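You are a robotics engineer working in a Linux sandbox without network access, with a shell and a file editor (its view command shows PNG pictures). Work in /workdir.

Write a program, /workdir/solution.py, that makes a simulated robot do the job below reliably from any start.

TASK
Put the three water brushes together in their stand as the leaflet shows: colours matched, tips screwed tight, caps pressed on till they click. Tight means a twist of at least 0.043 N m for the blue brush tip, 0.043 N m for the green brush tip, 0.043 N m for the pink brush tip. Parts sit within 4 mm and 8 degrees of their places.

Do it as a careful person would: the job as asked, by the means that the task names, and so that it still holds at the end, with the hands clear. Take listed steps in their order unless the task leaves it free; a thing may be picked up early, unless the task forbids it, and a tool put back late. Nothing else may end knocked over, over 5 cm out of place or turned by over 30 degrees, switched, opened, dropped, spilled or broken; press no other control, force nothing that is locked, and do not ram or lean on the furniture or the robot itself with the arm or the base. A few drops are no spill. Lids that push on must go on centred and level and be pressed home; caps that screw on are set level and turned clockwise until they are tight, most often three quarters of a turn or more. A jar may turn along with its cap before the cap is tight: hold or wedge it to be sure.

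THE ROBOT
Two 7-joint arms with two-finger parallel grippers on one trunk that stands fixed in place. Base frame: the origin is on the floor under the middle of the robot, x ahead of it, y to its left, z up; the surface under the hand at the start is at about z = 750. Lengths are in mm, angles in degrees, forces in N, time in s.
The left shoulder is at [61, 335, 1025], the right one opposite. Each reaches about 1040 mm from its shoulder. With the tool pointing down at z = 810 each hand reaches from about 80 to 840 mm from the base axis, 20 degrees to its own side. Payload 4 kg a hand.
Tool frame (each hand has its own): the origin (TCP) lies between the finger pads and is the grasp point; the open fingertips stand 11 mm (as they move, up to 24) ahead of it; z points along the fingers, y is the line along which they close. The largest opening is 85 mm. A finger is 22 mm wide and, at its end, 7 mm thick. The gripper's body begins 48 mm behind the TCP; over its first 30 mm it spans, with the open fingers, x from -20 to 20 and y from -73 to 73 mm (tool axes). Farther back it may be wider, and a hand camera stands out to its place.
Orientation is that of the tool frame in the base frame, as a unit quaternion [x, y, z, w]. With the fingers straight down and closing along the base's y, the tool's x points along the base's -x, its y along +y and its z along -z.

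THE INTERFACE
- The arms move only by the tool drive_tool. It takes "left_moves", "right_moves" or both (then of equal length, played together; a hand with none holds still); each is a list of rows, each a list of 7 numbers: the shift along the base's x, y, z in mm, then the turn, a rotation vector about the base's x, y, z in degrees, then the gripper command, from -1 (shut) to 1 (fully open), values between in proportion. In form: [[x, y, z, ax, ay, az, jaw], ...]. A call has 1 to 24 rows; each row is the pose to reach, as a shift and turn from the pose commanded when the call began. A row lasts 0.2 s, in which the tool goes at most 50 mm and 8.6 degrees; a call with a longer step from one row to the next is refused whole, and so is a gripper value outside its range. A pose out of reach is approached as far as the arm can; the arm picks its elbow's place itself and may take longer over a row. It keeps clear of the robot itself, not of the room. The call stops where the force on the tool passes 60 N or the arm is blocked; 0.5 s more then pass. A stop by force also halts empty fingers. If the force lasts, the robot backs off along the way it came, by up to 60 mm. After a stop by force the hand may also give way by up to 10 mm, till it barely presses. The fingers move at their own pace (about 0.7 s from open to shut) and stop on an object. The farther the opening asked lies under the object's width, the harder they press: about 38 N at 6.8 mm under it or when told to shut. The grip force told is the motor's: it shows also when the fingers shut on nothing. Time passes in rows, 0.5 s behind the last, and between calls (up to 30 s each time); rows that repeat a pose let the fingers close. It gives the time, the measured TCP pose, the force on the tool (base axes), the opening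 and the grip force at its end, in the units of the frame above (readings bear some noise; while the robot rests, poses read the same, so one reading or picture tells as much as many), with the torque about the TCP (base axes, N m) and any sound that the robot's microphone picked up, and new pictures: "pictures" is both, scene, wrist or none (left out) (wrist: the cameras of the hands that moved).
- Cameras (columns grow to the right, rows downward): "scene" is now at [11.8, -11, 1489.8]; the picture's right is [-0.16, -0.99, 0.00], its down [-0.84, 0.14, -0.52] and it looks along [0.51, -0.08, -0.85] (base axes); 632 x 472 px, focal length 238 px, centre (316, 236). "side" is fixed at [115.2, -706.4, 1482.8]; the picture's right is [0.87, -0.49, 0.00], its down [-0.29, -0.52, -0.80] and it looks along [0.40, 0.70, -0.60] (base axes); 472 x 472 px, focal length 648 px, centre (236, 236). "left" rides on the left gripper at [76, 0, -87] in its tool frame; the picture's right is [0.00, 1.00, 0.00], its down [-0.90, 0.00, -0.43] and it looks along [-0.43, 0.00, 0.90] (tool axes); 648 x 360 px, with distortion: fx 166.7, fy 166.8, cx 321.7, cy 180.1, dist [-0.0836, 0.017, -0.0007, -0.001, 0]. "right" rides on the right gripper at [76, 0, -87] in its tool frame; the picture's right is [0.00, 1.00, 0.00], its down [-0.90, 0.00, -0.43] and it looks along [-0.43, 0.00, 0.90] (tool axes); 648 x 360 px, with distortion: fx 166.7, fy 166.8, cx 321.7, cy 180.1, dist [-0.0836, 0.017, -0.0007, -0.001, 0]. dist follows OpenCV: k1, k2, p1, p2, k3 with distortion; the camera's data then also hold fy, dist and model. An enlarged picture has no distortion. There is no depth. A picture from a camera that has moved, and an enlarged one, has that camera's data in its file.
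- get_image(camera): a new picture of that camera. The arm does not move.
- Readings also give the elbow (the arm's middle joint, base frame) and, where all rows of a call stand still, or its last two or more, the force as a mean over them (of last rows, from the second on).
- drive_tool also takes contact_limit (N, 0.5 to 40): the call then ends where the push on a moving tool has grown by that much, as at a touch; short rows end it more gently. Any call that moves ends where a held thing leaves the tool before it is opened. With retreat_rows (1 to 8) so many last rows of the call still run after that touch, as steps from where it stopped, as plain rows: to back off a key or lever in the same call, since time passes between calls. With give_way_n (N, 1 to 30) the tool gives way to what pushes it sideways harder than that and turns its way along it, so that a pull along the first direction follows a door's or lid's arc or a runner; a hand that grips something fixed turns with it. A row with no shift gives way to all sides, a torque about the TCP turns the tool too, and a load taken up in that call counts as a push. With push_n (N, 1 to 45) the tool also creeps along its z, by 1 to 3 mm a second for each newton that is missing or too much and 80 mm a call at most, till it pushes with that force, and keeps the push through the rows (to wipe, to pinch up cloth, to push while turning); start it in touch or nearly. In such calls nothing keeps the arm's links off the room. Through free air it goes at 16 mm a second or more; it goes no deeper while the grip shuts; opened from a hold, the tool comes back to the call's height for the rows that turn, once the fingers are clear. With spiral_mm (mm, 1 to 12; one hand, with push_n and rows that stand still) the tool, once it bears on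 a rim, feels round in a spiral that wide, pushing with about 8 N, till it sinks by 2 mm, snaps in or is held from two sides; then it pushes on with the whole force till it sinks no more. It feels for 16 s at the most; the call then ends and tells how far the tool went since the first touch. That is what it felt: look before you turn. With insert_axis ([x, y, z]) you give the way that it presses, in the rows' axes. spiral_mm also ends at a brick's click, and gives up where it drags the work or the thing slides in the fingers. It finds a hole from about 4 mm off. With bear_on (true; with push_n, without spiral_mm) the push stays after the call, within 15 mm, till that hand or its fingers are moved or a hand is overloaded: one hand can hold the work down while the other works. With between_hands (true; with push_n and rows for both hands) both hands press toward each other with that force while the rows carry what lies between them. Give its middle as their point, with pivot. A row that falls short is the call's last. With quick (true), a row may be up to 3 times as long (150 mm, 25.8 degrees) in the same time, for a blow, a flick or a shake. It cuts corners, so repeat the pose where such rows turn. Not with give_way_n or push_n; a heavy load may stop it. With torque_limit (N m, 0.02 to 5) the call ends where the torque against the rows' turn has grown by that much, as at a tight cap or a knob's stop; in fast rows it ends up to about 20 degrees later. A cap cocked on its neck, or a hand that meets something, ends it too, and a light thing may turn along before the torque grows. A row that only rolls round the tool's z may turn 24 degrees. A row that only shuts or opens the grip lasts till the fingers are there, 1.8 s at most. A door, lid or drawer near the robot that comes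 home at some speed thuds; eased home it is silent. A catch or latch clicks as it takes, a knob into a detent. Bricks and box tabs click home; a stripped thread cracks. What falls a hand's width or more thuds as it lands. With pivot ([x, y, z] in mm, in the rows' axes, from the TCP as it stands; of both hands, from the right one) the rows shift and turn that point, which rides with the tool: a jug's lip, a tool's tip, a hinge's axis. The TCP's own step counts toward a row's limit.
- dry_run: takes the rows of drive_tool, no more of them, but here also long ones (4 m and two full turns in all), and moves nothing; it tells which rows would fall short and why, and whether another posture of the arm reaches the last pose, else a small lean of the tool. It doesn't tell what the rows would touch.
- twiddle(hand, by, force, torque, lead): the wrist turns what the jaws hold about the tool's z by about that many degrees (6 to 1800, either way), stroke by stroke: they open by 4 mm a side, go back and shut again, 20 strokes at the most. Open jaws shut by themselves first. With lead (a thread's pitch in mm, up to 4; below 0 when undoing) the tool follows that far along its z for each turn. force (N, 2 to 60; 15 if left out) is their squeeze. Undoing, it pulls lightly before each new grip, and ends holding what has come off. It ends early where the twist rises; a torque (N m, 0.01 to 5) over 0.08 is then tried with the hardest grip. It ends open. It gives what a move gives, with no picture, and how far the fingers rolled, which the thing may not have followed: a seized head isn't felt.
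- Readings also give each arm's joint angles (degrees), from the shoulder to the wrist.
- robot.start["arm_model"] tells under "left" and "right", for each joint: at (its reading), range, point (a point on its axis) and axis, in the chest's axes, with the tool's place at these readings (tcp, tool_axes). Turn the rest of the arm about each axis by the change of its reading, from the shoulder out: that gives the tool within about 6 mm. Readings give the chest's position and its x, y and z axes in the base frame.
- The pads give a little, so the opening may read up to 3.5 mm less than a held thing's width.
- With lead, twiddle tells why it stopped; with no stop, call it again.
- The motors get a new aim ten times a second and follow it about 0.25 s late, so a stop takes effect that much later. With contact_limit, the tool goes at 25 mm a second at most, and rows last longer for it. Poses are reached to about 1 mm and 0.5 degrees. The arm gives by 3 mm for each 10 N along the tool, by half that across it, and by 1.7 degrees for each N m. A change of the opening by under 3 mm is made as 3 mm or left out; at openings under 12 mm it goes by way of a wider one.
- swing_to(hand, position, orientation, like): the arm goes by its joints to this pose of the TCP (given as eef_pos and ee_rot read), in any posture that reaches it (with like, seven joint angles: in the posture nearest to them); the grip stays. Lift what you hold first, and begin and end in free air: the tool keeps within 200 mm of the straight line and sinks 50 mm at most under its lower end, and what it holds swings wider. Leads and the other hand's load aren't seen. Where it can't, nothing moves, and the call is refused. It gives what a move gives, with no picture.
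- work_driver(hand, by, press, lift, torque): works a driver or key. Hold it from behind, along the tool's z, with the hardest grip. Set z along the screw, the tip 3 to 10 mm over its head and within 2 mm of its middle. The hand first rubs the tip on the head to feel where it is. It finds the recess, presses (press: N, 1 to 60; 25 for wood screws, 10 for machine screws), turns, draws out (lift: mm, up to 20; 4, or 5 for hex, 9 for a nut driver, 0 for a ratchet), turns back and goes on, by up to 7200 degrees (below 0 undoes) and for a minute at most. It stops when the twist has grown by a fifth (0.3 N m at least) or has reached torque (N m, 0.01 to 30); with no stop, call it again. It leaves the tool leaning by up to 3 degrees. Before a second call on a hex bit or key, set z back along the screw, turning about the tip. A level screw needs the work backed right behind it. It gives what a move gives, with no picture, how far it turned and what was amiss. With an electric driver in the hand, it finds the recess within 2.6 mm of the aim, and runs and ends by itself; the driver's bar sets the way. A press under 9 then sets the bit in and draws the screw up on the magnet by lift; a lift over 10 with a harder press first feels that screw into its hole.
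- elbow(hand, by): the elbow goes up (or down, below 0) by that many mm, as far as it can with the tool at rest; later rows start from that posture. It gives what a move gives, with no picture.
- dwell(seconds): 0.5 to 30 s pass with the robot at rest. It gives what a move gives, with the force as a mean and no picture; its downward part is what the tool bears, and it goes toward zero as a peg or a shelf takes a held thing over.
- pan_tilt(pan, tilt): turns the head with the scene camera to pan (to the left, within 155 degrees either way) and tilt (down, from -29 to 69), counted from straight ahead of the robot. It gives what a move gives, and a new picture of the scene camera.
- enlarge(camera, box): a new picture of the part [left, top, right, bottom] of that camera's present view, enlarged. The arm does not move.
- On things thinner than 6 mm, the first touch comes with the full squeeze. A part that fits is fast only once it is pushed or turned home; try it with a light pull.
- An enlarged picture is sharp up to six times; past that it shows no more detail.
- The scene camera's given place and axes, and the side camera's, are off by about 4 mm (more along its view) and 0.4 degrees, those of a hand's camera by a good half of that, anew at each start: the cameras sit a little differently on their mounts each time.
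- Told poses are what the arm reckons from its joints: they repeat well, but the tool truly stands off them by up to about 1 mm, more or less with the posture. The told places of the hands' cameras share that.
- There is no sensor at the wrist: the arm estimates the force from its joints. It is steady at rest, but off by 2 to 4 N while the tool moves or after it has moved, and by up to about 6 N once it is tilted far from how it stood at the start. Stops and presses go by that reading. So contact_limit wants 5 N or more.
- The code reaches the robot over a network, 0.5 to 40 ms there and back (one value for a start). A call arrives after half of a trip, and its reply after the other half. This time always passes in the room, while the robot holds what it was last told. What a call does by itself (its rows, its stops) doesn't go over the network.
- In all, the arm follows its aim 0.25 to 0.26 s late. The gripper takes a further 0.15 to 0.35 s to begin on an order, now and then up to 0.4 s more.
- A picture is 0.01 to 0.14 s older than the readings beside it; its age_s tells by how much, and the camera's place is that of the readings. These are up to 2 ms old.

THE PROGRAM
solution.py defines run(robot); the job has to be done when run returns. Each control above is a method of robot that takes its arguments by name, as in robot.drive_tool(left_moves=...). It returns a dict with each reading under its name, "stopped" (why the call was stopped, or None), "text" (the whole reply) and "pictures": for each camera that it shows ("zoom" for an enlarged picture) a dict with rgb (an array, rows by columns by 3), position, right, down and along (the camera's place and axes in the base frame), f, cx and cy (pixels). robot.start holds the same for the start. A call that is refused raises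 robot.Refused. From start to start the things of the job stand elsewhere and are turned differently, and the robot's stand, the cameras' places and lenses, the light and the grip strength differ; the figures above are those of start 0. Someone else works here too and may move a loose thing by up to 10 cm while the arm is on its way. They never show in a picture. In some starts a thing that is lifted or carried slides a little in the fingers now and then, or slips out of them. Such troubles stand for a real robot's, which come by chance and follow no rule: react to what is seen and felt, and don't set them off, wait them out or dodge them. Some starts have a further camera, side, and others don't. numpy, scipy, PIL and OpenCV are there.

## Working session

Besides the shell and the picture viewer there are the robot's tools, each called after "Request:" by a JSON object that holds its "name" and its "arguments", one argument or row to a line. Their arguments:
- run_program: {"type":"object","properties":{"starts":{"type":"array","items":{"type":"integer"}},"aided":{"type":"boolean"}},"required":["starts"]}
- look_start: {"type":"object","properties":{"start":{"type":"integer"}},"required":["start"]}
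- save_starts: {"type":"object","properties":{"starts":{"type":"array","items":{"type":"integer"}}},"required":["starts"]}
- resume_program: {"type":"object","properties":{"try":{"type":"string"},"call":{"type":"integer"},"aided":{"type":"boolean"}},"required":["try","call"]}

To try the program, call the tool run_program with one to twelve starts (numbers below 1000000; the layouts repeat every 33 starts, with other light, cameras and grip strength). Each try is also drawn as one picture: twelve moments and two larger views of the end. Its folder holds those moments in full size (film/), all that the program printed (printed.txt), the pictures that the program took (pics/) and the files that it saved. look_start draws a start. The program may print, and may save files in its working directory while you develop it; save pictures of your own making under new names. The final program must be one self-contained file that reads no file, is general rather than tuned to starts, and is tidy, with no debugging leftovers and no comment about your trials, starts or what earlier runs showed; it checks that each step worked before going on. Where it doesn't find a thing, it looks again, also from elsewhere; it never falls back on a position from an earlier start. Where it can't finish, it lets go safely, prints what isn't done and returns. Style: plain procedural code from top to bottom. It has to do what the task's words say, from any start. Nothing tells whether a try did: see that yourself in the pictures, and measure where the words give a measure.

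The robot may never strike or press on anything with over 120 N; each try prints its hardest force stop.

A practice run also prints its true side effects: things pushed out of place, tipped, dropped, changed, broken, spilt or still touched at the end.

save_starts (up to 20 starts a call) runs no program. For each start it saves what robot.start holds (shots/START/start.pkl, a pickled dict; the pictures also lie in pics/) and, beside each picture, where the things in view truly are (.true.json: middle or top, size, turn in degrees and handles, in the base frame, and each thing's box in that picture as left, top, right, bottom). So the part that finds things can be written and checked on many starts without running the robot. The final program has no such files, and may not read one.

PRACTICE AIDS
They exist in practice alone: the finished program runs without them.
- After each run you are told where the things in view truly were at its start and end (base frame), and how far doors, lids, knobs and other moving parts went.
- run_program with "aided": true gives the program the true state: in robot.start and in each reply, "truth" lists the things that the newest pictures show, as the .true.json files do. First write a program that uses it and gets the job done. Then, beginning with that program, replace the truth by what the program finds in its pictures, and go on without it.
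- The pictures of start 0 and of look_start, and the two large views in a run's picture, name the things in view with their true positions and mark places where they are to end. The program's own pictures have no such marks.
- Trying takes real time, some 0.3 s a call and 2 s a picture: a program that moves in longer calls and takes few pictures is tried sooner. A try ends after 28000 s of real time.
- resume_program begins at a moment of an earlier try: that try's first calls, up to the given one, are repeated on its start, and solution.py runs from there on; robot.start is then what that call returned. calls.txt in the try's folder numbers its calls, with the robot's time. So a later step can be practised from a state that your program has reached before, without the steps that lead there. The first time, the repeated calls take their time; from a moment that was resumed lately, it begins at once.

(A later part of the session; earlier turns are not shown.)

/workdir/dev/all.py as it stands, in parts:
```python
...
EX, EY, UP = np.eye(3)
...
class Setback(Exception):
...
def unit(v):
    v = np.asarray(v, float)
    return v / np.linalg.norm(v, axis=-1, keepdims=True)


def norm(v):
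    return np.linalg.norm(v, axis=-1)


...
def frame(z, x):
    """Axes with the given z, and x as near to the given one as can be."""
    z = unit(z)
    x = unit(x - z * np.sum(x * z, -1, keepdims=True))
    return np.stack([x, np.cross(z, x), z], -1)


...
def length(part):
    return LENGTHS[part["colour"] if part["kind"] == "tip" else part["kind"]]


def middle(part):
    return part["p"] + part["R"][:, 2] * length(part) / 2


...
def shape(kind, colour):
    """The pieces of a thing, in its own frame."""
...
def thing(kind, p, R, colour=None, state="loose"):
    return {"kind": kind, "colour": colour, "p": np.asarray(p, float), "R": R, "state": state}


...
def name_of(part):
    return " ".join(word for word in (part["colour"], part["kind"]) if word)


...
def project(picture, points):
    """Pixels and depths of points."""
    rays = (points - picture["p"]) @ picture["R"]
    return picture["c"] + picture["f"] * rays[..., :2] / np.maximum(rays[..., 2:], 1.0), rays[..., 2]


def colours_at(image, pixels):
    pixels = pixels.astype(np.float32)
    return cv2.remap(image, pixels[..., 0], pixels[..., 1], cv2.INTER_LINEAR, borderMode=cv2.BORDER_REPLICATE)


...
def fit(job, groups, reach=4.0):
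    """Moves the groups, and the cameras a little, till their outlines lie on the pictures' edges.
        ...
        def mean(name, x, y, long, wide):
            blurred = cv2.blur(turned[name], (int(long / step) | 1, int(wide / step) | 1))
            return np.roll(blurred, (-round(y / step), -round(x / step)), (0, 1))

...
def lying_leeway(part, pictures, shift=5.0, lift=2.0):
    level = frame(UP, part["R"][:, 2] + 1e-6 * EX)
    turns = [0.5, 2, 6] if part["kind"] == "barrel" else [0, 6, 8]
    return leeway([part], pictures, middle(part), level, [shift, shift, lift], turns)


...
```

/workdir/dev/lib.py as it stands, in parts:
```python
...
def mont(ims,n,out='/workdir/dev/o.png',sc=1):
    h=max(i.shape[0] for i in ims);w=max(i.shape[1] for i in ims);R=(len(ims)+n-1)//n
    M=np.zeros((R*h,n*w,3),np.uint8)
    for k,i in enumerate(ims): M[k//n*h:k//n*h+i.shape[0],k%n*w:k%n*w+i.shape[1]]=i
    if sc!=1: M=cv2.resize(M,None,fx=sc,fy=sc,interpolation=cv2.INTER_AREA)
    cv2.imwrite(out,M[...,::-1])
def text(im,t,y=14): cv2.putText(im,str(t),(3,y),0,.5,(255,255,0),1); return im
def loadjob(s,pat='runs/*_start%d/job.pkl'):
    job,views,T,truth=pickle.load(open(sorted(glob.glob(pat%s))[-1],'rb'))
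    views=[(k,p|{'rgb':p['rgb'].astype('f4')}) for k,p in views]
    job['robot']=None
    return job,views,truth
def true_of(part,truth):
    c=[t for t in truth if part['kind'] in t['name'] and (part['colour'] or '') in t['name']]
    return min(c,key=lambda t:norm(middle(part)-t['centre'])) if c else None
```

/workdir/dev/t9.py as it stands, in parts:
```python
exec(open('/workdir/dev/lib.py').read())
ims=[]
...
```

View /workdir/dev/o.png

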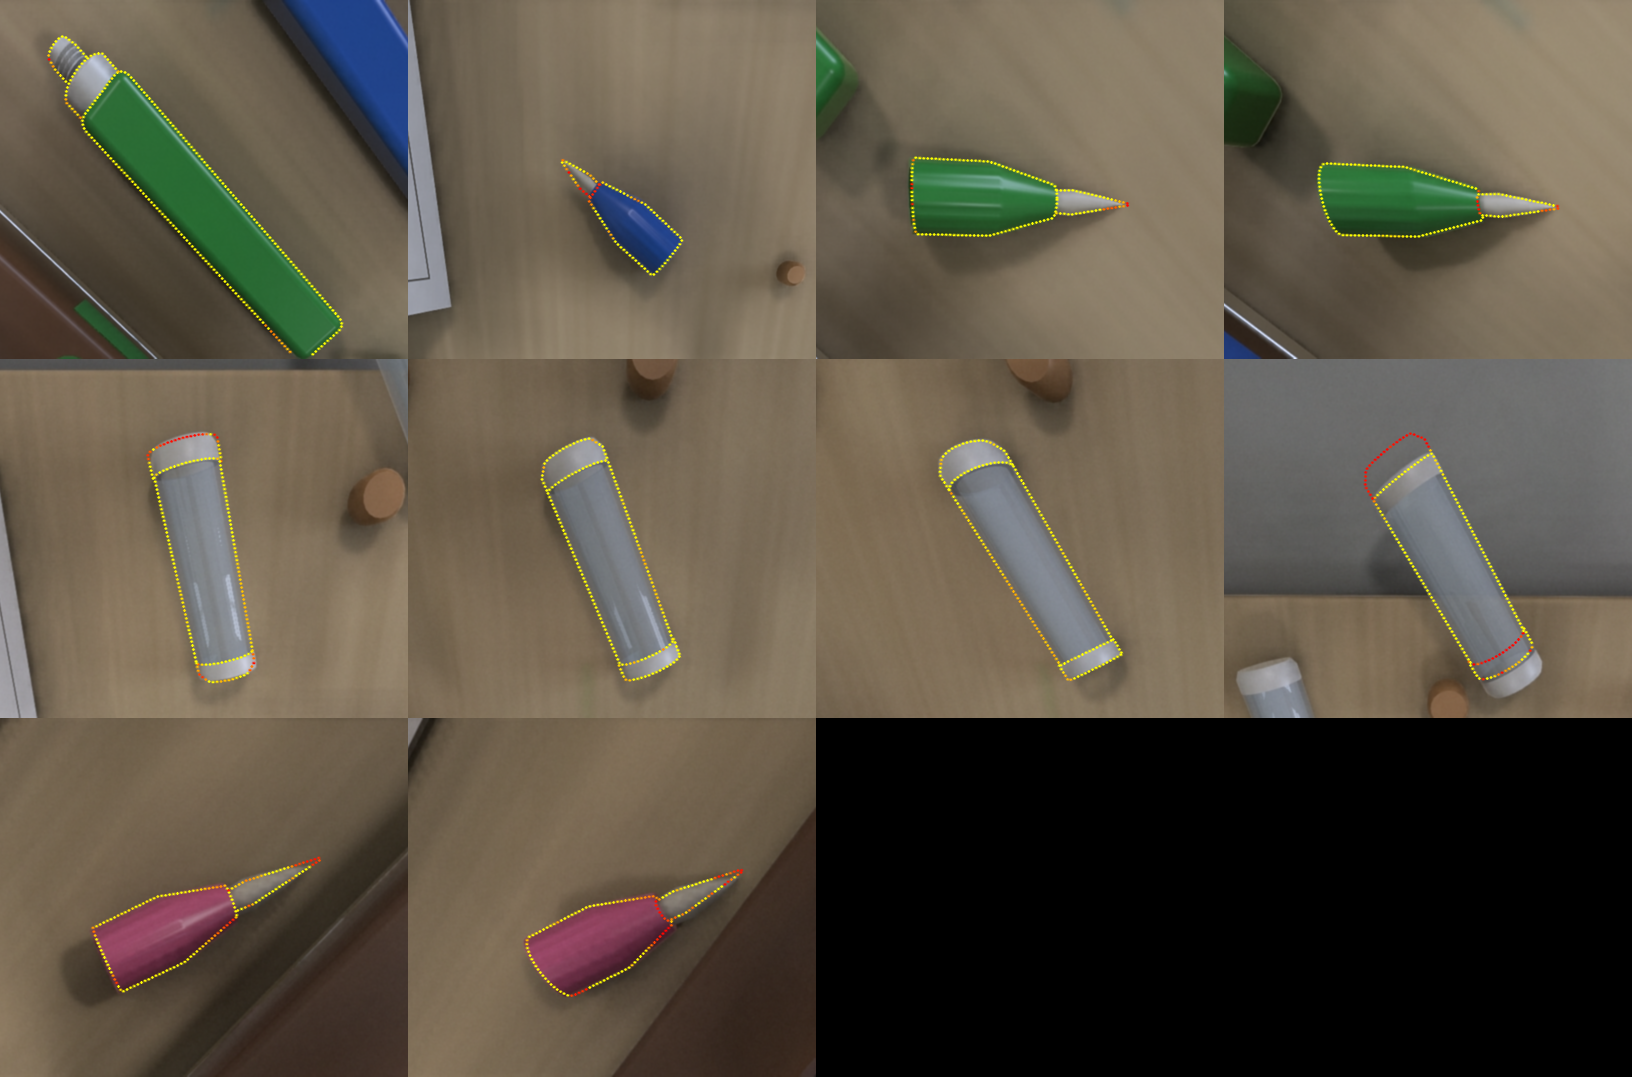

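Request:
{"name": "run_program", "arguments": {
  "starts": [1,4,5,6,7,8,9,12,13,14,15,16],
  "aided": true
}}

```text
start 1: the program ran to its end; ended at 81 s after 64 calls; force stops 0; side effects: none; picture: runs/019_start1/film.png
truly, at the start (base frame, mm): water brush stand middle [479.0, 103.0, 780.0], turned -77.0 degrees; blue brush barrel middle [345.0, 96.0, 770.0], turned 90.0 degrees; green brush barrel middle [395.0, 96.0, 770.0], turned 90.0 degrees; pink brush barrel middle [295.0, 96.0, 770.0], turned 90.0 degrees; blue brush tip middle [360.0, 331.0, 769.0], turned 146.0 degrees; water brush cap middle [404.0, -37.0, 771.0], turned -108.0 degrees; green brush tip middle [268.0, 139.0, 768.0], turned 90.0 degrees; water brush cap middle [363.0, -104.0, 771.0], turned -34.0 degrees; pink brush tip middle [524.0, 278.0, 768.0], turned -170.0 degrees; water brush cap middle [322.0, 15.0, 771.0], turned -80.0 degrees; leaflet middle [672.0, 100.0, 895.0], turned -90.0 degrees; water brush drawing board middle [515.0, 100.0, 762.0], turned -90.0 degrees
truly, at the end (base frame, mm): water brush stand middle [479.0, 103.0, 780.0], turned -77.0 degrees; blue brush barrel middle [345.0, 96.0, 770.0], turned 90.0 degrees; green brush barrel middle [389.0, 177.0, 770.0], turned 92.0 degrees; pink brush barrel middle [295.0, 96.0, 770.0], turned 90.0 degrees; blue brush tip middle [359.0, 329.0, 769.0], turned -127.0 degrees; water brush cap middle [404.0, -37.0, 771.0], turned -108.0 degrees; green brush tip middle [267.0, 139.0, 767.0], turned 138.0 degrees; water brush cap middle [363.0, -104.0, 771.0], turned -34.0 degrees; pink brush tip middle [524.0, 277.0, 767.0], turned -118.0 degrees; water brush cap middle [322.0, 15.0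, 771.0], turned -80.0 degrees; water brush drawing board middle [515.0, 100.0, 762.0], turned -90.0 degrees; leaflet middle [672.0, 100.0, 895.0], turned -90.0 degrees
cpu 9 t 18 missing [] board z 761.7 stand [-0.8 -2.6 -0.3] [array([1.5, 1.5, 2.4]), array([ 1.4, -2.3,  2.5]), array([-4.3,  0.9, -6. ])]
cpu 10 t 81

start 4: the program ran to its end; ended at 54 s after 48 calls; force stops 0; side effects: none; picture: runs/019_start4/film.png
truly, at the start (base frame, mm): water brush stand middle [470.0, 150.0, 780.0], turned -90.0 degrees; blue brush barrel middle [345.0, 145.0, 770.0], turned 89.0 degrees; green brush barrel middle [395.0, 145.0, 770.0], turned 89.0 degrees; pink brush barrel middle [295.0, 145.0, 770.0], turned 89.0 degrees; blue brush tip middle [554.0, 273.0, 769.0], turned -20.0 degrees; water brush cap middle [377.0, 67.0, 771.0], turned 36.0 degrees; green brush tip middle [235.0, 305.0, 756.0], turned -10.0 degrees; water brush cap middle [458.0, 11.0, 771.0], turned -112.0 degrees; pink brush tip middle [371.0, 242.0, 768.0], turned 142.0 degrees; water brush cap middle [314.0, 56.0, 771.0], turned 53.0 degrees; leaflet middle [672.0, 150.0, 895.0], turned -90.0 degrees; water brush drawing board middle [515.0, 150.0, 762.0], turned -90.0 degrees
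truly, at the end (base frame, mm): water brush stand middle [470.0, 150.0, 780.0], turned -90.0 degrees; blue brush barrel middle [345.0, 145.0, 770.0], turned 89.0 degrees; green brush barrel middle [395.0, 145.0, 770.0], turned 89.0 degrees; pink brush barrel middle [295.0, 145.0, 770.0], turned 89.0 degrees; blue brush tip middle [554.0, 273.0, 769.0], turned -20.0 degrees; water brush cap middle [377.0, 67.0, 771.0], turned 36.0 degrees; green brush tip middle [235.0, 305.0, 756.0], turned -10.0 degrees; water brush cap middle [458.0, 11.0, 771.0], turned -112.0 degrees; pink brush tip middle [371.0, 242.0, 768.0], turned 142.0 degrees; water brush cap middle [314.0, 56.0, 771.0], turned 53.0 degrees; water brush drawing board middle [515.0, 150.0, 762.0], turned -90.0 degrees; leaflet middle [672.0, 150.0, 895.0], turned -90.0 degrees
cpu 9 t 16 missing [] board z 760.7 stand [ 0.1 -1.5 -1.4] [array([-0.4, -1.2, -0.6]), array([ 0.4, -1.1,  1.7]), array([5.7, 4.7, 4.2])]
cpu 9 t 54

start 5: the program ran to its end; ended at 71 s after 56 calls; force stops 0; side effects: none; picture: runs/019_start5/film.png
truly, at the start (base frame, mm): water brush stand middle [419.0, 172.0, 780.0], turned 91.0 degrees; blue brush barrel middle [295.0, 195.0, 770.0], turned 89.0 degrees; green brush barrel middle [345.0, 195.0, 770.0], turned 89.0 degrees; pink brush barrel middle [245.0, 195.0, 770.0], turned 89.0 degrees; blue brush tip middle [209.0, 318.0, 769.0], turned -93.0 degrees; water brush cap middle [489.0, 217.0, 771.0], turned -156.0 degrees; green brush tip middle [260.0, 70.0, 768.0], turned -130.0 degrees; water brush cap middle [458.0, -25.0, 771.0], turned 91.0 degrees; pink brush tip middle [426.0, 415.0, 768.0], turned -179.0 degrees; water brush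 cap middle [498.0, 80.0, 771.0], turned -28.0 degrees; leaflet middle [622.0, 200.0, 895.0], turned -90.0 degrees; water brush drawing board middle [465.0, 200.0, 762.0], turned -90.0 degrees
truly, at the end (base frame, mm): water brush stand middle [419.0, 172.0, 780.0], turned 91.0 degrees; blue brush barrel middle [295.0, 195.0, 770.0], turned 89.0 degrees; green brush barrel middle [345.0, 195.0, 770.0], turned 89.0 degrees; pink brush barrel middle [245.0, 195.0, 770.0], turned 89.0 degrees; blue brush tip middle [209.0, 318.0, 769.0], turned -93.0 degrees; water brush cap middle [489.0, 217.0, 771.0], turned -156.0 degrees; green brush tip middle [260.0, 70.0, 768.0], turned -130.0 degrees; water brush cap middle [458.0, -25.0, 771.0], turned 91.0 degrees; pink brush tip middle [426.0, 415.0, 768.0], turned -179.0 degrees; water brush cap middle [498.0, 80.0, 771.0], turned -28.0 degrees; water brush drawing board middle [465.0, 200.0, 762.0], turned -90.0 degrees; leaflet middle [622.0, 200.0, 895.0], turned -90.0 degrees
cpu 11 t 18 missing [] board z 760.5 stand [ 1.2 -0.5 -1.2] [array([ 1.7, -0.7,  3.3]), array([ 3.7, -1.2,  3.6]), array([ 1.3, -5.7, -4.8])]
cpu 12 t 71

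start 6: the program ran to its end; ended at 74 s after 57 calls; force stops 0; side effects: none; picture: runs/019_start6/film.png
truly, at the start (base frame, mm): water brush stand middle [470.0, 0.0, 780.0], turned -90.0 degrees; blue brush barrel middle [345.0, -4.0, 770.0], turned 89.0 degrees; green brush barrel middle [395.0, -4.0, 770.0], turned 89.0 degrees; pink brush barrel middle [295.0, -4.0, 770.0], turned 89.0 degrees; blue brush tip middle [375.0, 153.0, 769.0], turned 6.0 degrees; water brush cap middle [310.0, -102.0, 771.0], turned 67.0 degrees; green brush tip middle [347.0, -103.0, 767.0], turned -89.0 degrees; water brush cap middle [537.0, -152.0, 771.0], turned -62.0 degrees; pink brush tip middle [268.0, 122.0, 767.0], turned 164.0 degrees; water brush cap middle [400.0, -122.0, 771.0], turned -114.0 degrees; leaflet middle [672.0, 0.0, 895.0], turned -90.0 degrees; water brush drawing board middle [515.0, 0.0, 762.0], turned -90.0 degrees
truly, at the end (base frame, mm): water brush stand middle [470.0, 0.0, 780.0], turned -90.0 degrees; blue brush barrel middle [345.0, -4.0, 770.0], turned 89.0 degrees; green brush barrel middle [395.0, -4.0, 770.0], turned 89.0 degrees; pink brush barrel middle [295.0, -4.0, 770.0], turned 89.0 degrees; blue brush tip middle [375.0, 153.0, 769.0], turned 6.0 degrees; water brush cap middle [310.0, -102.0, 771.0], turned 67.0 degrees; green brush tip middle [347.0, -103.0, 767.0], turned -89.0 degrees; water brush cap middle [537.0, -152.0, 771.0], turned -62.0 degrees; pink brush tip middle [268.0, 122.0, 767.0], turned 164.0 degrees; water brush cap middle [400.0, -122.0, 771.0], turned -114.0 degrees; water brush drawing board middle [515.0, 0.0, 762.0], turned -90.0 degrees; leaflet middle [672.0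, 0.0, 895.0], turned -90.0 degrees
cpu 9 t 18 missing [] board z 761.2 stand [ 0.2  0.6 -0.8] [array([-2.4, -1. , -0. ]), array([-1. , -0.8,  1.1]), array([1.5, 1.8, 6.3])]
cpu 10 t 74

start 7: the program ran to its end; ended at 64 s after 52 calls; force stops 0; side effects: none; picture: runs/019_start7/film.png
truly, at the start (base frame, mm): water brush stand middle [520.0, 100.0, 780.0], turned -90.0 degrees; blue brush barrel middle [395.0, 96.0, 770.0], turned 89.0 degrees; green brush barrel middle [445.0, 96.0, 770.0], turned 89.0 degrees; pink brush barrel middle [345.0, 96.0, 770.0], turned 89.0 degrees; blue brush tip middle [306.0, 68.0, 769.0], turned -150.0 degrees; water brush cap middle [371.0, 12.0, 771.0], turned -47.0 degrees; green brush tip middle [342.0, 174.0, 768.0], turned 157.0 degrees; water brush cap middle [561.0, -118.0, 771.0], turned -14.0 degrees; pink brush tip middle [386.0, 173.0, 768.0], turned -94.0 degrees; water brush cap middle [351.0, -44.0, 771.0], turned -143.0 degrees; water brush drawing board middle [565.0, 100.0, 762.0], turned -90.0 degrees; leaflet middle [722.0, 100.0, 895.0], turned -90.0 degrees
truly, at the end (base frame, mm): water brush stand middle [520.0, 100.0, 780.0], turned -90.0 degrees; blue brush barrel middle [395.0, 96.0, 770.0], turned 89.0 degrees; green brush barrel middle [445.0, 96.0, 770.0], turned 89.0 degrees; pink brush barrel middle [345.0, 96.0, 770.0], turned 89.0 degrees; blue brush tip middle [306.0, 68.0, 769.0], turned -150.0 degrees; water brush cap middle [371.0, 12.0, 771.0], turned -47.0 degrees; green brush tip middle [342.0, 174.0, 768.0], turned 157.0 degrees; water brush cap middle [561.0, -118.0, 771.0], turned -14.0 degrees; pink brush tip middle [386.0, 173.0, 768.0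], turned -94.0 degrees; water brush cap middle [351.0, -44.0, 771.0], turned -143.0 degrees; water brush drawing board middle [565.0, 100.0, 762.0], turned -90.0 degrees; leaflet middle [722.0, 100.0, 895.0], turned -90.0 degrees
cpu 11 t 18 missing [] board z 760.6 stand [ 0.6  1.6 -1.5] [array([-0.2,  2.5,  5.1]), array([-0.6,  1.9, -5.3]), array([ 7.6, -5.1, -2.9])]
cpu 11 t 64

start 8: the program ran to its end; ended at 50 s after 48 calls; force stops 0; side effects: none; picture: runs/019_start8/film.png
truly, at the start (base frame, mm): water brush stand middle [470.0, 200.0, 780.0], turned -90.0 degrees; blue brush barrel middle [345.0, 195.0, 770.0], turned 89.0 degrees; green brush barrel middle [395.0, 195.0, 770.0], turned 89.0 degrees; pink brush barrel middle [295.0, 195.0, 770.0], turned 89.0 degrees; blue brush tip middle [428.0, 333.0, 769.0], turned -9.0 degrees; water brush cap middle [551.0, 105.0, 771.0], turned 150.0 degrees; green brush tip middle [377.0, 390.0, 768.0], turned -103.0 degrees; water brush cap middle [355.0, 117.0, 771.0], turned -89.0 degrees; pink brush tip middle [472.0, 443.0, 755.0], turned 136.0 degrees; water brush cap middle [258.0, 235.0, 771.0], turned 16.0 degrees; water brush drawing board middle [515.0, 200.0, 762.0], turned -90.0 degrees; leaflet middle [672.0, 200.0, 895.0], turned -90.0 degrees
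truly, at the end (base frame, mm): water brush stand middle [470.0, 200.0, 780.0], turned -90.0 degrees; blue brush barrel middle [345.0, 195.0, 770.0], turned 89.0 degrees; green brush barrel middle [395.0, 195.0, 770.0], turned 89.0 degrees; pink brush barrel middle [295.0, 195.0, 770.0], turned 89.0 degrees; blue brush tip middle [428.0, 333.0, 769.0], turned -9.0 degrees; water brush cap middle [551.0, 105.0, 771.0], turned 150.0 degrees; green brush tip middle [377.0, 390.0, 768.0], turned -103.0 degrees; water brush cap middle [355.0, 117.0, 771.0], turned -89.0 degrees; pink brush tip middle [472.0, 443.0, 755.0], turned 136.0 degrees; water brush cap middle [258.0, 235.0, 771.0], turned 16.0 degrees; water brush drawing board middle [515.0, 200.0, 762.0], turned -90.0 degrees; leaflet middle [672.0, 200.0, 895.0], turned -90.0 degrees
cpu 9 t 16 missing [] board z 761.3 stand [ 0.5 -0.5 -0.7] [array([0.2, 1.4, 2.2]), array([-0.4,  0. ,  5.5]), array([-0.3,  0.5, -0.5])]
cpu 10 t 50

start 9: the program ran to its end; ended at 67 s after 51 calls; force stops 0; side effects: none; picture: runs/019_start9/film.png
truly, at the start (base frame, mm): water brush stand middle [488.0, 88.0, 780.0], turned -70.0 degrees; blue brush barrel middle [345.0, 96.0, 770.0], turned 90.0 degrees; green brush barrel middle [395.0, 96.0, 770.0], turned 90.0 degrees; pink brush barrel middle [295.0, 96.0, 770.0], turned 90.0 degrees; blue brush tip middle [541.0, 230.0, 769.0], turned 20.0 degrees; water brush cap middle [339.0, 21.0, 771.0], turned 36.0 degrees; green brush tip middle [327.0, -24.0, 768.0], turned 150.0 degrees; water brush cap middle [425.0, 234.0, 771.0], turned 128.0 degrees; pink brush tip middle [305.0, 249.0, 768.0], turned -46.0 degrees; water brush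 cap middle [345.0, -129.0, 771.0], turned 129.0 degrees; leaflet middle [672.0, 100.0, 895.0], turned -90.0 degrees; water brush drawing board middle [515.0, 100.0, 762.0], turned -90.0 degrees
truly, at the end (base frame, mm): water brush stand middle [488.0, 88.0, 780.0], turned -70.0 degrees; blue brush barrel middle [345.0, 96.0, 770.0], turned 90.0 degrees; green brush barrel middle [395.0, 96.0, 770.0], turned 90.0 degrees; pink brush barrel middle [295.0, 96.0, 770.0], turned 90.0 degrees; blue brush tip middle [541.0, 230.0, 769.0], turned 20.0 degrees; water brush cap middle [339.0, 21.0, 771.0], turned 36.0 degrees; green brush tip middle [327.0, -24.0, 768.0], turned 150.0 degrees; water brush cap middle [425.0, 234.0, 771.0], turned 128.0 degrees; pink brush tip middle [305.0, 249.0, 768.0], turned -46.0 degrees; water brush cap middle [345.0, -129.0, 771.0], turned 129.0 degrees; water brush drawing board middle [515.0, 100.0, 762.0], turned -90.0 degrees; leaflet middle [672.0, 100.0, 895.0], turned -90.0 degrees
cpu 9 t 17 missing [] board z 761.4 stand [-0.3 -1.9 -0.4] [array([0.6, 2.8, 2.2]), array([-1.6, -0.6,  0.7]), array([-11.6,  -2.3,   1.2])]
cpu 10 t 66

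start 12: the program ran to its end; ended at 73 s after 56 calls; force stops 0; side effects: none; picture: runs/019_start12/film.png
truly, at the start (base frame, mm): water brush stand middle [470.0, 0.0, 780.0], turned -90.0 degrees; blue brush barrel middle [345.0, -4.0, 770.0], turned 89.0 degrees; green brush barrel middle [395.0, -4.0, 770.0], turned 89.0 degrees; pink brush barrel middle [295.0, -4.0, 770.0], turned 89.0 degrees; blue brush tip middle [361.0, 137.0, 769.0], turned 97.0 degrees; water brush cap middle [312.0, -170.0, 771.0], turned 61.0 degrees; green brush tip middle [276.0, -89.0, 767.0], turned 119.0 degrees; water brush cap middle [473.0, -153.0, 771.0], turned 132.0 degrees; pink brush tip middle [537.0, 242.0, 755.0], turned 50.0 degrees; water brush cap middle [267.0, -207.0, 771.0], turned -96.0 degrees; water brush drawing board middle [515.0, 0.0, 762.0], turned -90.0 degrees; leaflet middle [672.0, 0.0, 895.0], turned -90.0 degrees
truly, at the end (base frame, mm): water brush stand middle [470.0, 0.0, 780.0], turned -90.0 degrees; blue brush barrel middle [345.0, -4.0, 770.0], turned 89.0 degrees; green brush barrel middle [395.0, -4.0, 770.0], turned 89.0 degrees; pink brush barrel middle [295.0, -4.0, 770.0], turned 89.0 degrees; blue brush tip middle [361.0, 137.0, 769.0], turned 97.0 degrees; water brush cap middle [312.0, -170.0, 771.0], turned 61.0 degrees; green brush tip middle [276.0, -89.0, 767.0], turned 119.0 degrees; water brush cap middle [473.0, -153.0, 771.0], turned 132.0 degrees; pink brush tip middle [537.0, 242.0, 755.0], turned 50.0 degrees; water brush cap middle [267.0, -207.0, 771.0], turned -96.0 degrees; water brush drawing board middle [515.0, 0.0, 762.0], turned -90.0 degrees; leaflet middle [672.0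, 0.0, 895.0], turned -90.0 degrees
cpu 9 t 17 missing [] board z 761.5 stand [ 1.3 -0.6 -0.7] [array([ 0.4, -2.7,  2.8]), array([ 0.4, -2.9, -4.2]), array([ 0.4, 10.8,  4.8])]
cpu 10 t 73

start 13: the program ran to its end; ended at 61 s after 51 calls; force stops 0; side effects: none; picture: runs/019_start13/film.png
truly, at the start (base frame, mm): water brush stand middle [436.0, 7.0, 780.0], turned 100.0 degrees; blue brush barrel middle [295.0, -5.0, 770.0], turned 90.0 degrees; green brush barrel middle [345.0, -5.0, 770.0], turned 90.0 degrees; pink brush barrel middle [245.0, -5.0, 770.0], turned 90.0 degrees; blue brush tip middle [491.0, 243.0, 756.0], turned 172.0 degrees; water brush cap middle [272.0, -111.0, 771.0], turned 146.0 degrees; green brush tip middle [298.0, 66.0, 768.0], turned -180.0 degrees; water brush cap middle [468.0, -231.0, 771.0], turned -155.0 degrees; pink brush tip middle [350.0, -98.0, 768.0], turned 85.0 degrees; water brush cap middle [462.0, -168.0, 771.0], turned -155.0 degrees; leaflet middle [622.0, 0.0, 895.0], turned -90.0 degrees; water brush drawing board middle [465.0, 0.0, 762.0], turned -90.0 degrees
truly, at the end (base frame, mm): water brush stand middle [436.0, 7.0, 780.0], turned 100.0 degrees; blue brush barrel middle [295.0, -5.0, 770.0], turned 90.0 degrees; green brush barrel middle [345.0, -5.0, 770.0], turned 90.0 degrees; pink brush barrel middle [245.0, -5.0, 770.0], turned 90.0 degrees; blue brush tip middle [491.0, 243.0, 756.0], turned 172.0 degrees; water brush cap middle [272.0, -111.0, 771.0], turned 146.0 degrees; green brush tip middle [298.0, 66.0, 768.0], turned -180.0 degrees; water brush cap middle [468.0, -231.0, 771.0], turned -155.0 degrees; pink brush tip middle [350.0, -98.0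, 768.0], turned 85.0 degrees; water brush cap middle [462.0, -168.0, 771.0], turned -155.0 degrees; water brush drawing board middle [465.0, 0.0, 762.0], turned -90.0 degrees; leaflet middle [622.0, 0.0, 895.0], turned -90.0 degrees
cpu 10 t 17 missing [] board z 761.2 stand [ 2.3  1.9 -0.4] [array([-0.9,  2.5, -0.9]), array([2. , 2.5, 0.1]), array([ 8.8, -1.5,  3.7])]
cpu 11 t 61

start 14: the program ran to its end; ended at 61 s after 55 calls; force stops 0; side effects: none; picture: runs/019_start14/film.png
truly, at the start (base frame, mm): water brush stand middle [420.0, 50.0, 780.0], turned -90.0 degrees; blue brush barrel middle [295.0, 45.0, 770.0], turned 89.0 degrees; green brush barrel middle [345.0, 45.0, 770.0], turned 89.0 degrees; pink brush barrel middle [245.0, 45.0, 770.0], turned 89.0 degrees; blue brush tip middle [212.0, 106.0, 769.0], turned 51.0 degrees; water brush cap middle [226.0, -161.0, 771.0], turned -18.0 degrees; green brush tip middle [293.0, -56.0, 767.0], turned -160.0 degrees; water brush cap middle [455.0, -92.0, 771.0], turned 55.0 degrees; pink brush tip middle [343.0, -30.0, 767.0], turned 104.0 degrees; water brush cap middle [482.0, 11.0, 771.0], turned -16.0 degrees; leaflet middle [622.0, 50.0, 895.0], turned -90.0 degrees; water brush drawing board middle [465.0, 50.0, 762.0], turned -90.0 degrees
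truly, at the end (base frame, mm): water brush stand middle [420.0, 50.0, 780.0], turned -90.0 degrees; blue brush barrel middle [295.0, 45.0, 770.0], turned 89.0 degrees; green brush barrel middle [345.0, 45.0, 770.0], turned 89.0 degrees; pink brush barrel middle [245.0, 45.0, 770.0], turned 89.0 degrees; blue brush tip middle [212.0, 106.0, 769.0], turned 51.0 degrees; water brush cap middle [226.0, -161.0, 771.0], turned -18.0 degrees; green brush tip middle [293.0, -56.0, 767.0], turned -160.0 degrees; water brush cap middle [455.0, -92.0, 771.0], turned 55.0 degrees; pink brush tip middle [343.0, -30.0, 767.0], turned 104.0 degrees; water brush cap middle [482.0, 11.0, 771.0], turned -16.0 degrees; water brush drawing board middle [465.0, 50.0, 762.0], turned -90.0 degrees; leaflet middle [622.0, 50.0, 895.0], turned -90.0 degrees
cpu 10 t 17 missing [] board z 760.6 stand [-0.7  1.  -1.5] [array([-1.1, -2.2,  5.6]), array([-0.4,  0.4, -0.9]), array([ 6.8,  4.2, -7.1])]
cpu 11 t 61

start 15: the program ran to its end; ended at 64 s after 47 calls; force stops 0; side effects: none; picture: runs/019_start15/film.png
truly, at the start (base frame, mm): water brush stand middle [614.0, -7.0, 780.0], turned 93.0 degrees; blue brush barrel middle [445.0, -4.0, 770.0], turned 92.0 degrees; green brush barrel middle [495.0, -4.0, 770.0], turned 92.0 degrees; pink brush barrel middle [395.0, -4.0, 770.0], turned 92.0 degrees; blue brush tip middle [367.0, 209.0, 769.0], turned -75.0 degrees; water brush cap middle [376.0, -264.0, 759.0], turned 38.0 degrees; green brush tip middle [572.0, 259.0, 756.0], turned 104.0 degrees; water brush cap middle [668.0, -244.0, 759.0], turned -91.0 degrees; pink brush tip middle [574.0, 139.0, 767.0], turned -92.0 degrees; water brush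 cap middle [588.0, -225.0, 771.0], turned -54.0 degrees; water brush drawing board middle [615.0, 0.0, 762.0], turned -90.0 degrees; leaflet middle [772.0, 0.0, 895.0], turned -90.0 degrees
truly, at the end (base frame, mm): water brush stand middle [614.0, -7.0, 780.0], turned 93.0 degrees; blue brush barrel middle [445.0, -4.0, 770.0], turned 92.0 degrees; green brush barrel middle [495.0, -4.0, 770.0], turned 92.0 degrees; pink brush barrel middle [395.0, -4.0, 770.0], turned 92.0 degrees; blue brush tip middle [367.0, 209.0, 769.0], turned -75.0 degrees; water brush cap middle [376.0, -264.0, 759.0], turned 38.0 degrees; green brush tip middle [572.0, 259.0, 756.0], turned 104.0 degrees; water brush cap middle [668.0, -244.0, 759.0], turned -91.0 degrees; pink brush tip middle [574.0, 139.0, 767.0], turned -92.0 degrees; water brush cap middle [588.0, -225.0, 771.0], turned -54.0 degrees; water brush drawing board middle [615.0, 0.0, 762.0], turned -90.0 degrees; leaflet middle [772.0, 0.0, 895.0], turned -90.0 degrees
cpu 9 t 20 missing [] board z 762.0 stand [0.8 0.7 0.5] [array([-0.8, -1.5, -0.4]), array([-1.1, -2.1, -0.6]), array([-3. ,  5.6, -2.2])]
cpu 10 t 64

start 16: the program ran to its end; ended at 42 s after 41 calls; force stops 0; side effects: none; picture: runs/019_start16/film.png
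truly, at the start (base frame, mm): water brush stand middle [470.0, 150.0, 780.0], turned -90.0 degrees; blue brush barrel middle [345.0, 146.0, 770.0], turned 89.0 degrees; green brush barrel middle [395.0, 146.0, 770.0], turned 89.0 degrees; pink brush barrel middle [295.0, 146.0, 770.0], turned 89.0 degrees; blue brush tip middle [383.0, 262.0, 769.0], turned -9.0 degrees; water brush cap middle [438.0, 12.0, 771.0], turned -78.0 degrees; green brush tip middle [405.0, 307.0, 767.0], turned 150.0 degrees; water brush cap middle [372.0, 26.0, 771.0], turned -31.0 degrees; pink brush tip middle [448.0, 297.0, 767.0], turned -90.0 degrees; water brush cap middle [513.0, 19.0, 771.0], turned 59.0 degrees; leaflet middle [672.0, 150.0, 895.0], turned -90.0 degrees; water brush drawing board middle [515.0, 150.0, 762.0], turned -90.0 degrees
truly, at the end (base frame, mm): water brush stand middle [470.0, 150.0, 780.0], turned -90.0 degrees; blue brush barrel middle [345.0, 146.0, 770.0], turned 89.0 degrees; green brush barrel middle [395.0, 146.0, 770.0], turned 89.0 degrees; pink brush barrel middle [295.0, 146.0, 770.0], turned 89.0 degrees; blue brush tip middle [383.0, 262.0, 769.0], turned -9.0 degrees; water brush cap middle [438.0, 12.0, 771.0], turned -78.0 degrees; green brush tip middle [405.0, 307.0, 767.0], turned 150.0 degrees; water brush cap middle [372.0, 26.0, 771.0], turned -31.0 degrees; pink brush tip middle [448.0, 297.0, 767.0], turned -90.0 degrees; water brush cap middle [513.0, 19.0, 771.0], turned 59.0 degrees; water brush drawing board middle [515.0, 150.0, 762.0], turned -90.0 degrees; leaflet middle [672.0, 150.0, 895.0], turned -90.0 degrees
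cpu 9 t 18 missing [] board z 760.9 stand [-0.4  1.1 -1.2] [array([-1.5,  1.3, -1.3]), array([-0.6,  1.2,  6.5]), array([ 3. ,  8.5, -1.3])]
cpu 10 t 42
```

```bash
cd /workdir
cat > dev/t10.py <<'E'
exec(open('/workdir/dev/lib.py').read())
S=[0,1,4,5,6,7,8,9,11,12,13,14,15,16]
out=[]
for s in S:
    job,views,truth=loadjob(s)
    for k,part in enumerate(list(job['parts'])):
        pics=[p for j,p in views if j==k]
        t=true_of(part,truth)
        if not pics or t is None or norm(middle(part)-t['centre'])>15: continue
        job2=job|{'parts':[p for p in job['parts'] if p is not part]}
        a=unit(part['R'][:,2]*[1,1,0]); c=np.array(t['centre'],float); G=[]
        for way in ((1,-1) if part['kind']=='cap' else (1,)):
            pitch=-0.21*(part['kind']=='tip' and part['colour']!='blue')
            ax=unit(way*a+pitch*UP); g=thing(part['kind'],c-ax*length(part)/2,frame(ax,UP),part['colour'])
            gr=lying_leeway(g,pics,2,.5); f=fit(job2,[gr],2.5); g['match']=gr['match']
            g['ends']=np.mean(np.concatenate([x['weights'] for x in f if x['paint']=='white']))
            G.append(g)
        g=max(G,key=lambda g:g['match'])
        if part['kind']=='cap': print(s,len(pics),[(round(float(x['match']),2),round(float(x['ends']),2)) for x in G],end=' | ')
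        out.append((s,k,g,c,len(pics)))
        job['parts'][k]=g
pickle.dump(out,open('/tmp/fits.pkl','wb'))
E
python3 dev/t10.py
cat > dev/t11.py <<'E'
exec(open('/workdir/dev/lib.py').read())
out=pickle.load(open('/tmp/fits.pkl','rb')); acc={}; J={}
K=14
for s,k,g,c,n in out:
    if s not in J: J[s]=loadjob(s)
    if g['match']<.6: continue
    p=[p for j,p in J[s][1] if j==k][0]
    ax=g['R'][:,2]; ray=unit(middle(g)-p['p'])
    if abs(ray@ax)>.35: continue
    side=unit(np.cross(ax,ray)); L=length(g); h0=-4 if g['kind']!='barrel' else 45
    h,r=np.meshgrid(np.arange(h0,h0+70,1/K),np.arange(-11,11,1/K))
    P=g['p']+h[...,None]*ax+r[...,None]*side
    acc.setdefault(name_of(g),[]).append(colours_at(p['rgb'],project(p,P)[0]))
ims=[]
for name,L in sorted(acc.items()):
    im=np.clip(np.mean(L,0)*1.3,0,255).astype('u1'); h0=45 if 'barrel' in name else -4
    for h in range(0,116,5):
        x=int((h-h0)*K)
        if 0<=x<im.shape[1]: im[::6,x]=(255,255,0); cv2.putText(im,str(h),(x+2,300),0,.4,(255,255,0),1)
    for r in range(-10,11,2): im[int((r+11)*K),::10]=(255,255,0)
    ims.append(text(im,name+' %d'%len(L)))
mont(ims,1)
for name in sorted(acc):
    d=np.array([middle(g)-c for s,k,g,c,n in out if name_of(g)==name and g['match']>.6])
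    al=[(middle(g)-c)@g['R'][:,2] for s,k,g,c,n in out if name_of(g)==name and g['match']>.6]
    print(name,d.mean(0),d.std(0),'along %.2f'%np.mean(al),'pitch',np.mean([np.degrees(np.arcsin(g['R'][2,2])) for s,k,g,c,n in out if name_of(g)==name]).round(1))
E
python3 dev/t11.py
```

```text
0 1 [(0.66, 0.46), (0.8, 0.93)] | 0 2 [(0.79, 0.88), (0.68, 0.56)] | 1 2 [(0.81, 0.87), (0.69, 0.53)] | 1 1 [(0.82, 0.89), (0.67, 0.35)] | 1 2 [(0.71, 0.85), (0.6, 0.57)] | 4 2 [(0.83, 0.82), (0.74, 0.56)] | 4 1 [(0.87, 0.88), (0.74, 0.48)] | 4 2 [(0.83, 0.84), (0.72, 0.56)] | 5 2 [(0.86, 0.88), (0.76, 0.6)] | 5 1 [(0.83, 0.89), (0.71, 0.54)] | 5 2 [(0.82, 0.87), (0.71, 0.6)] | 6 2 [(0.71, 0.83), (0.61, 0.42)] | 6 1 [(0.74, 0.9), (0.66, 0.46)] | 6 2 [(0.82, 0.87), (0.7, 0.57)] | 7 2 [(0.84, 0.82), (0.74, 0.52)] | 7 1 [(0.76, 0.85), (0.64, 0.47)] | 7 2 [(0.87, 0.9), (0.81, 0.65)] | 8 2 [(0.71, 0.51), (0.81, 0.77)] | 8 1 [(0.83, 0.84), (0.79, 0.63)] | 8 2 [(0.72, 0.65), (0.79, 0.84)] | 9 2 [(0.86, 0.84), (0.78, 0.57)] | 9 1 [(0.8, 0.89), (0.66, 0.44)] | 9 2 [(0.77, 0.84), (0.7, 0.54)] | 11 2 [(0.66, 0.78), (0.57, 0.52)] | 11 1 [(0.79, 0.85), (0.64, 0.47)] | 11 2 [(0.77, 0.83), (0.66, 0.53)] | 12 2 [(0.72, 0.82), (0.64, 0.59)] | 12 1 [(0.68, 0.77), (0.59, 0.45)] | 12 2 [(0.64, 0.6), (0.75, 0.88)] | 13 2 [(0.8, 0.85), (0.68, 0.53)] | 13 1 [(0.77, 0.93), (0.63, 0.47)] | 14 2 [(0.78, 0.81), (0.7, 0.55)] | 14 1 [(0.79, 0.9), (0.66, 0.5)] | 14 2 [(0.77, 0.84), (0.65, 0.44)] | 15 2 [(0.89, 0.91), (0.81, 0.7)] | 15 1 [(0.85, 0.9), (0.73, 0.53)] | 15 2 [(0.89, 0.92), (0.77, 0.35)] | 16 2 [(0.81, 0.84), (0.73, 0.63)] | 16 1 [(0.76, 0.92), (0.63, 0.53)] | 16 2 [(0.8, 0.86), (0.7, 0.61)] | blue tip [-0.08 -0.2  -0.06] [0.93 1.02 0.08] along 0.30 pitch 0.1
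cap [ 0.02 -0.37  0.04] [0.65 0.93 0.21] along 0.17 pitch 0.9
green barrel [ 0.14 -0.37  0.03] [0.58 0.68 0.2 ] along 0.39 pitch -2.4
green tip [-0.24  0.28  0.26] [0.79 0.76 0.22] along 0.69 pitch -12.8
pink tip [-0.33 -0.57  0.24] [0.7  0.67 0.15] along 0.55 pitch -13.8
```

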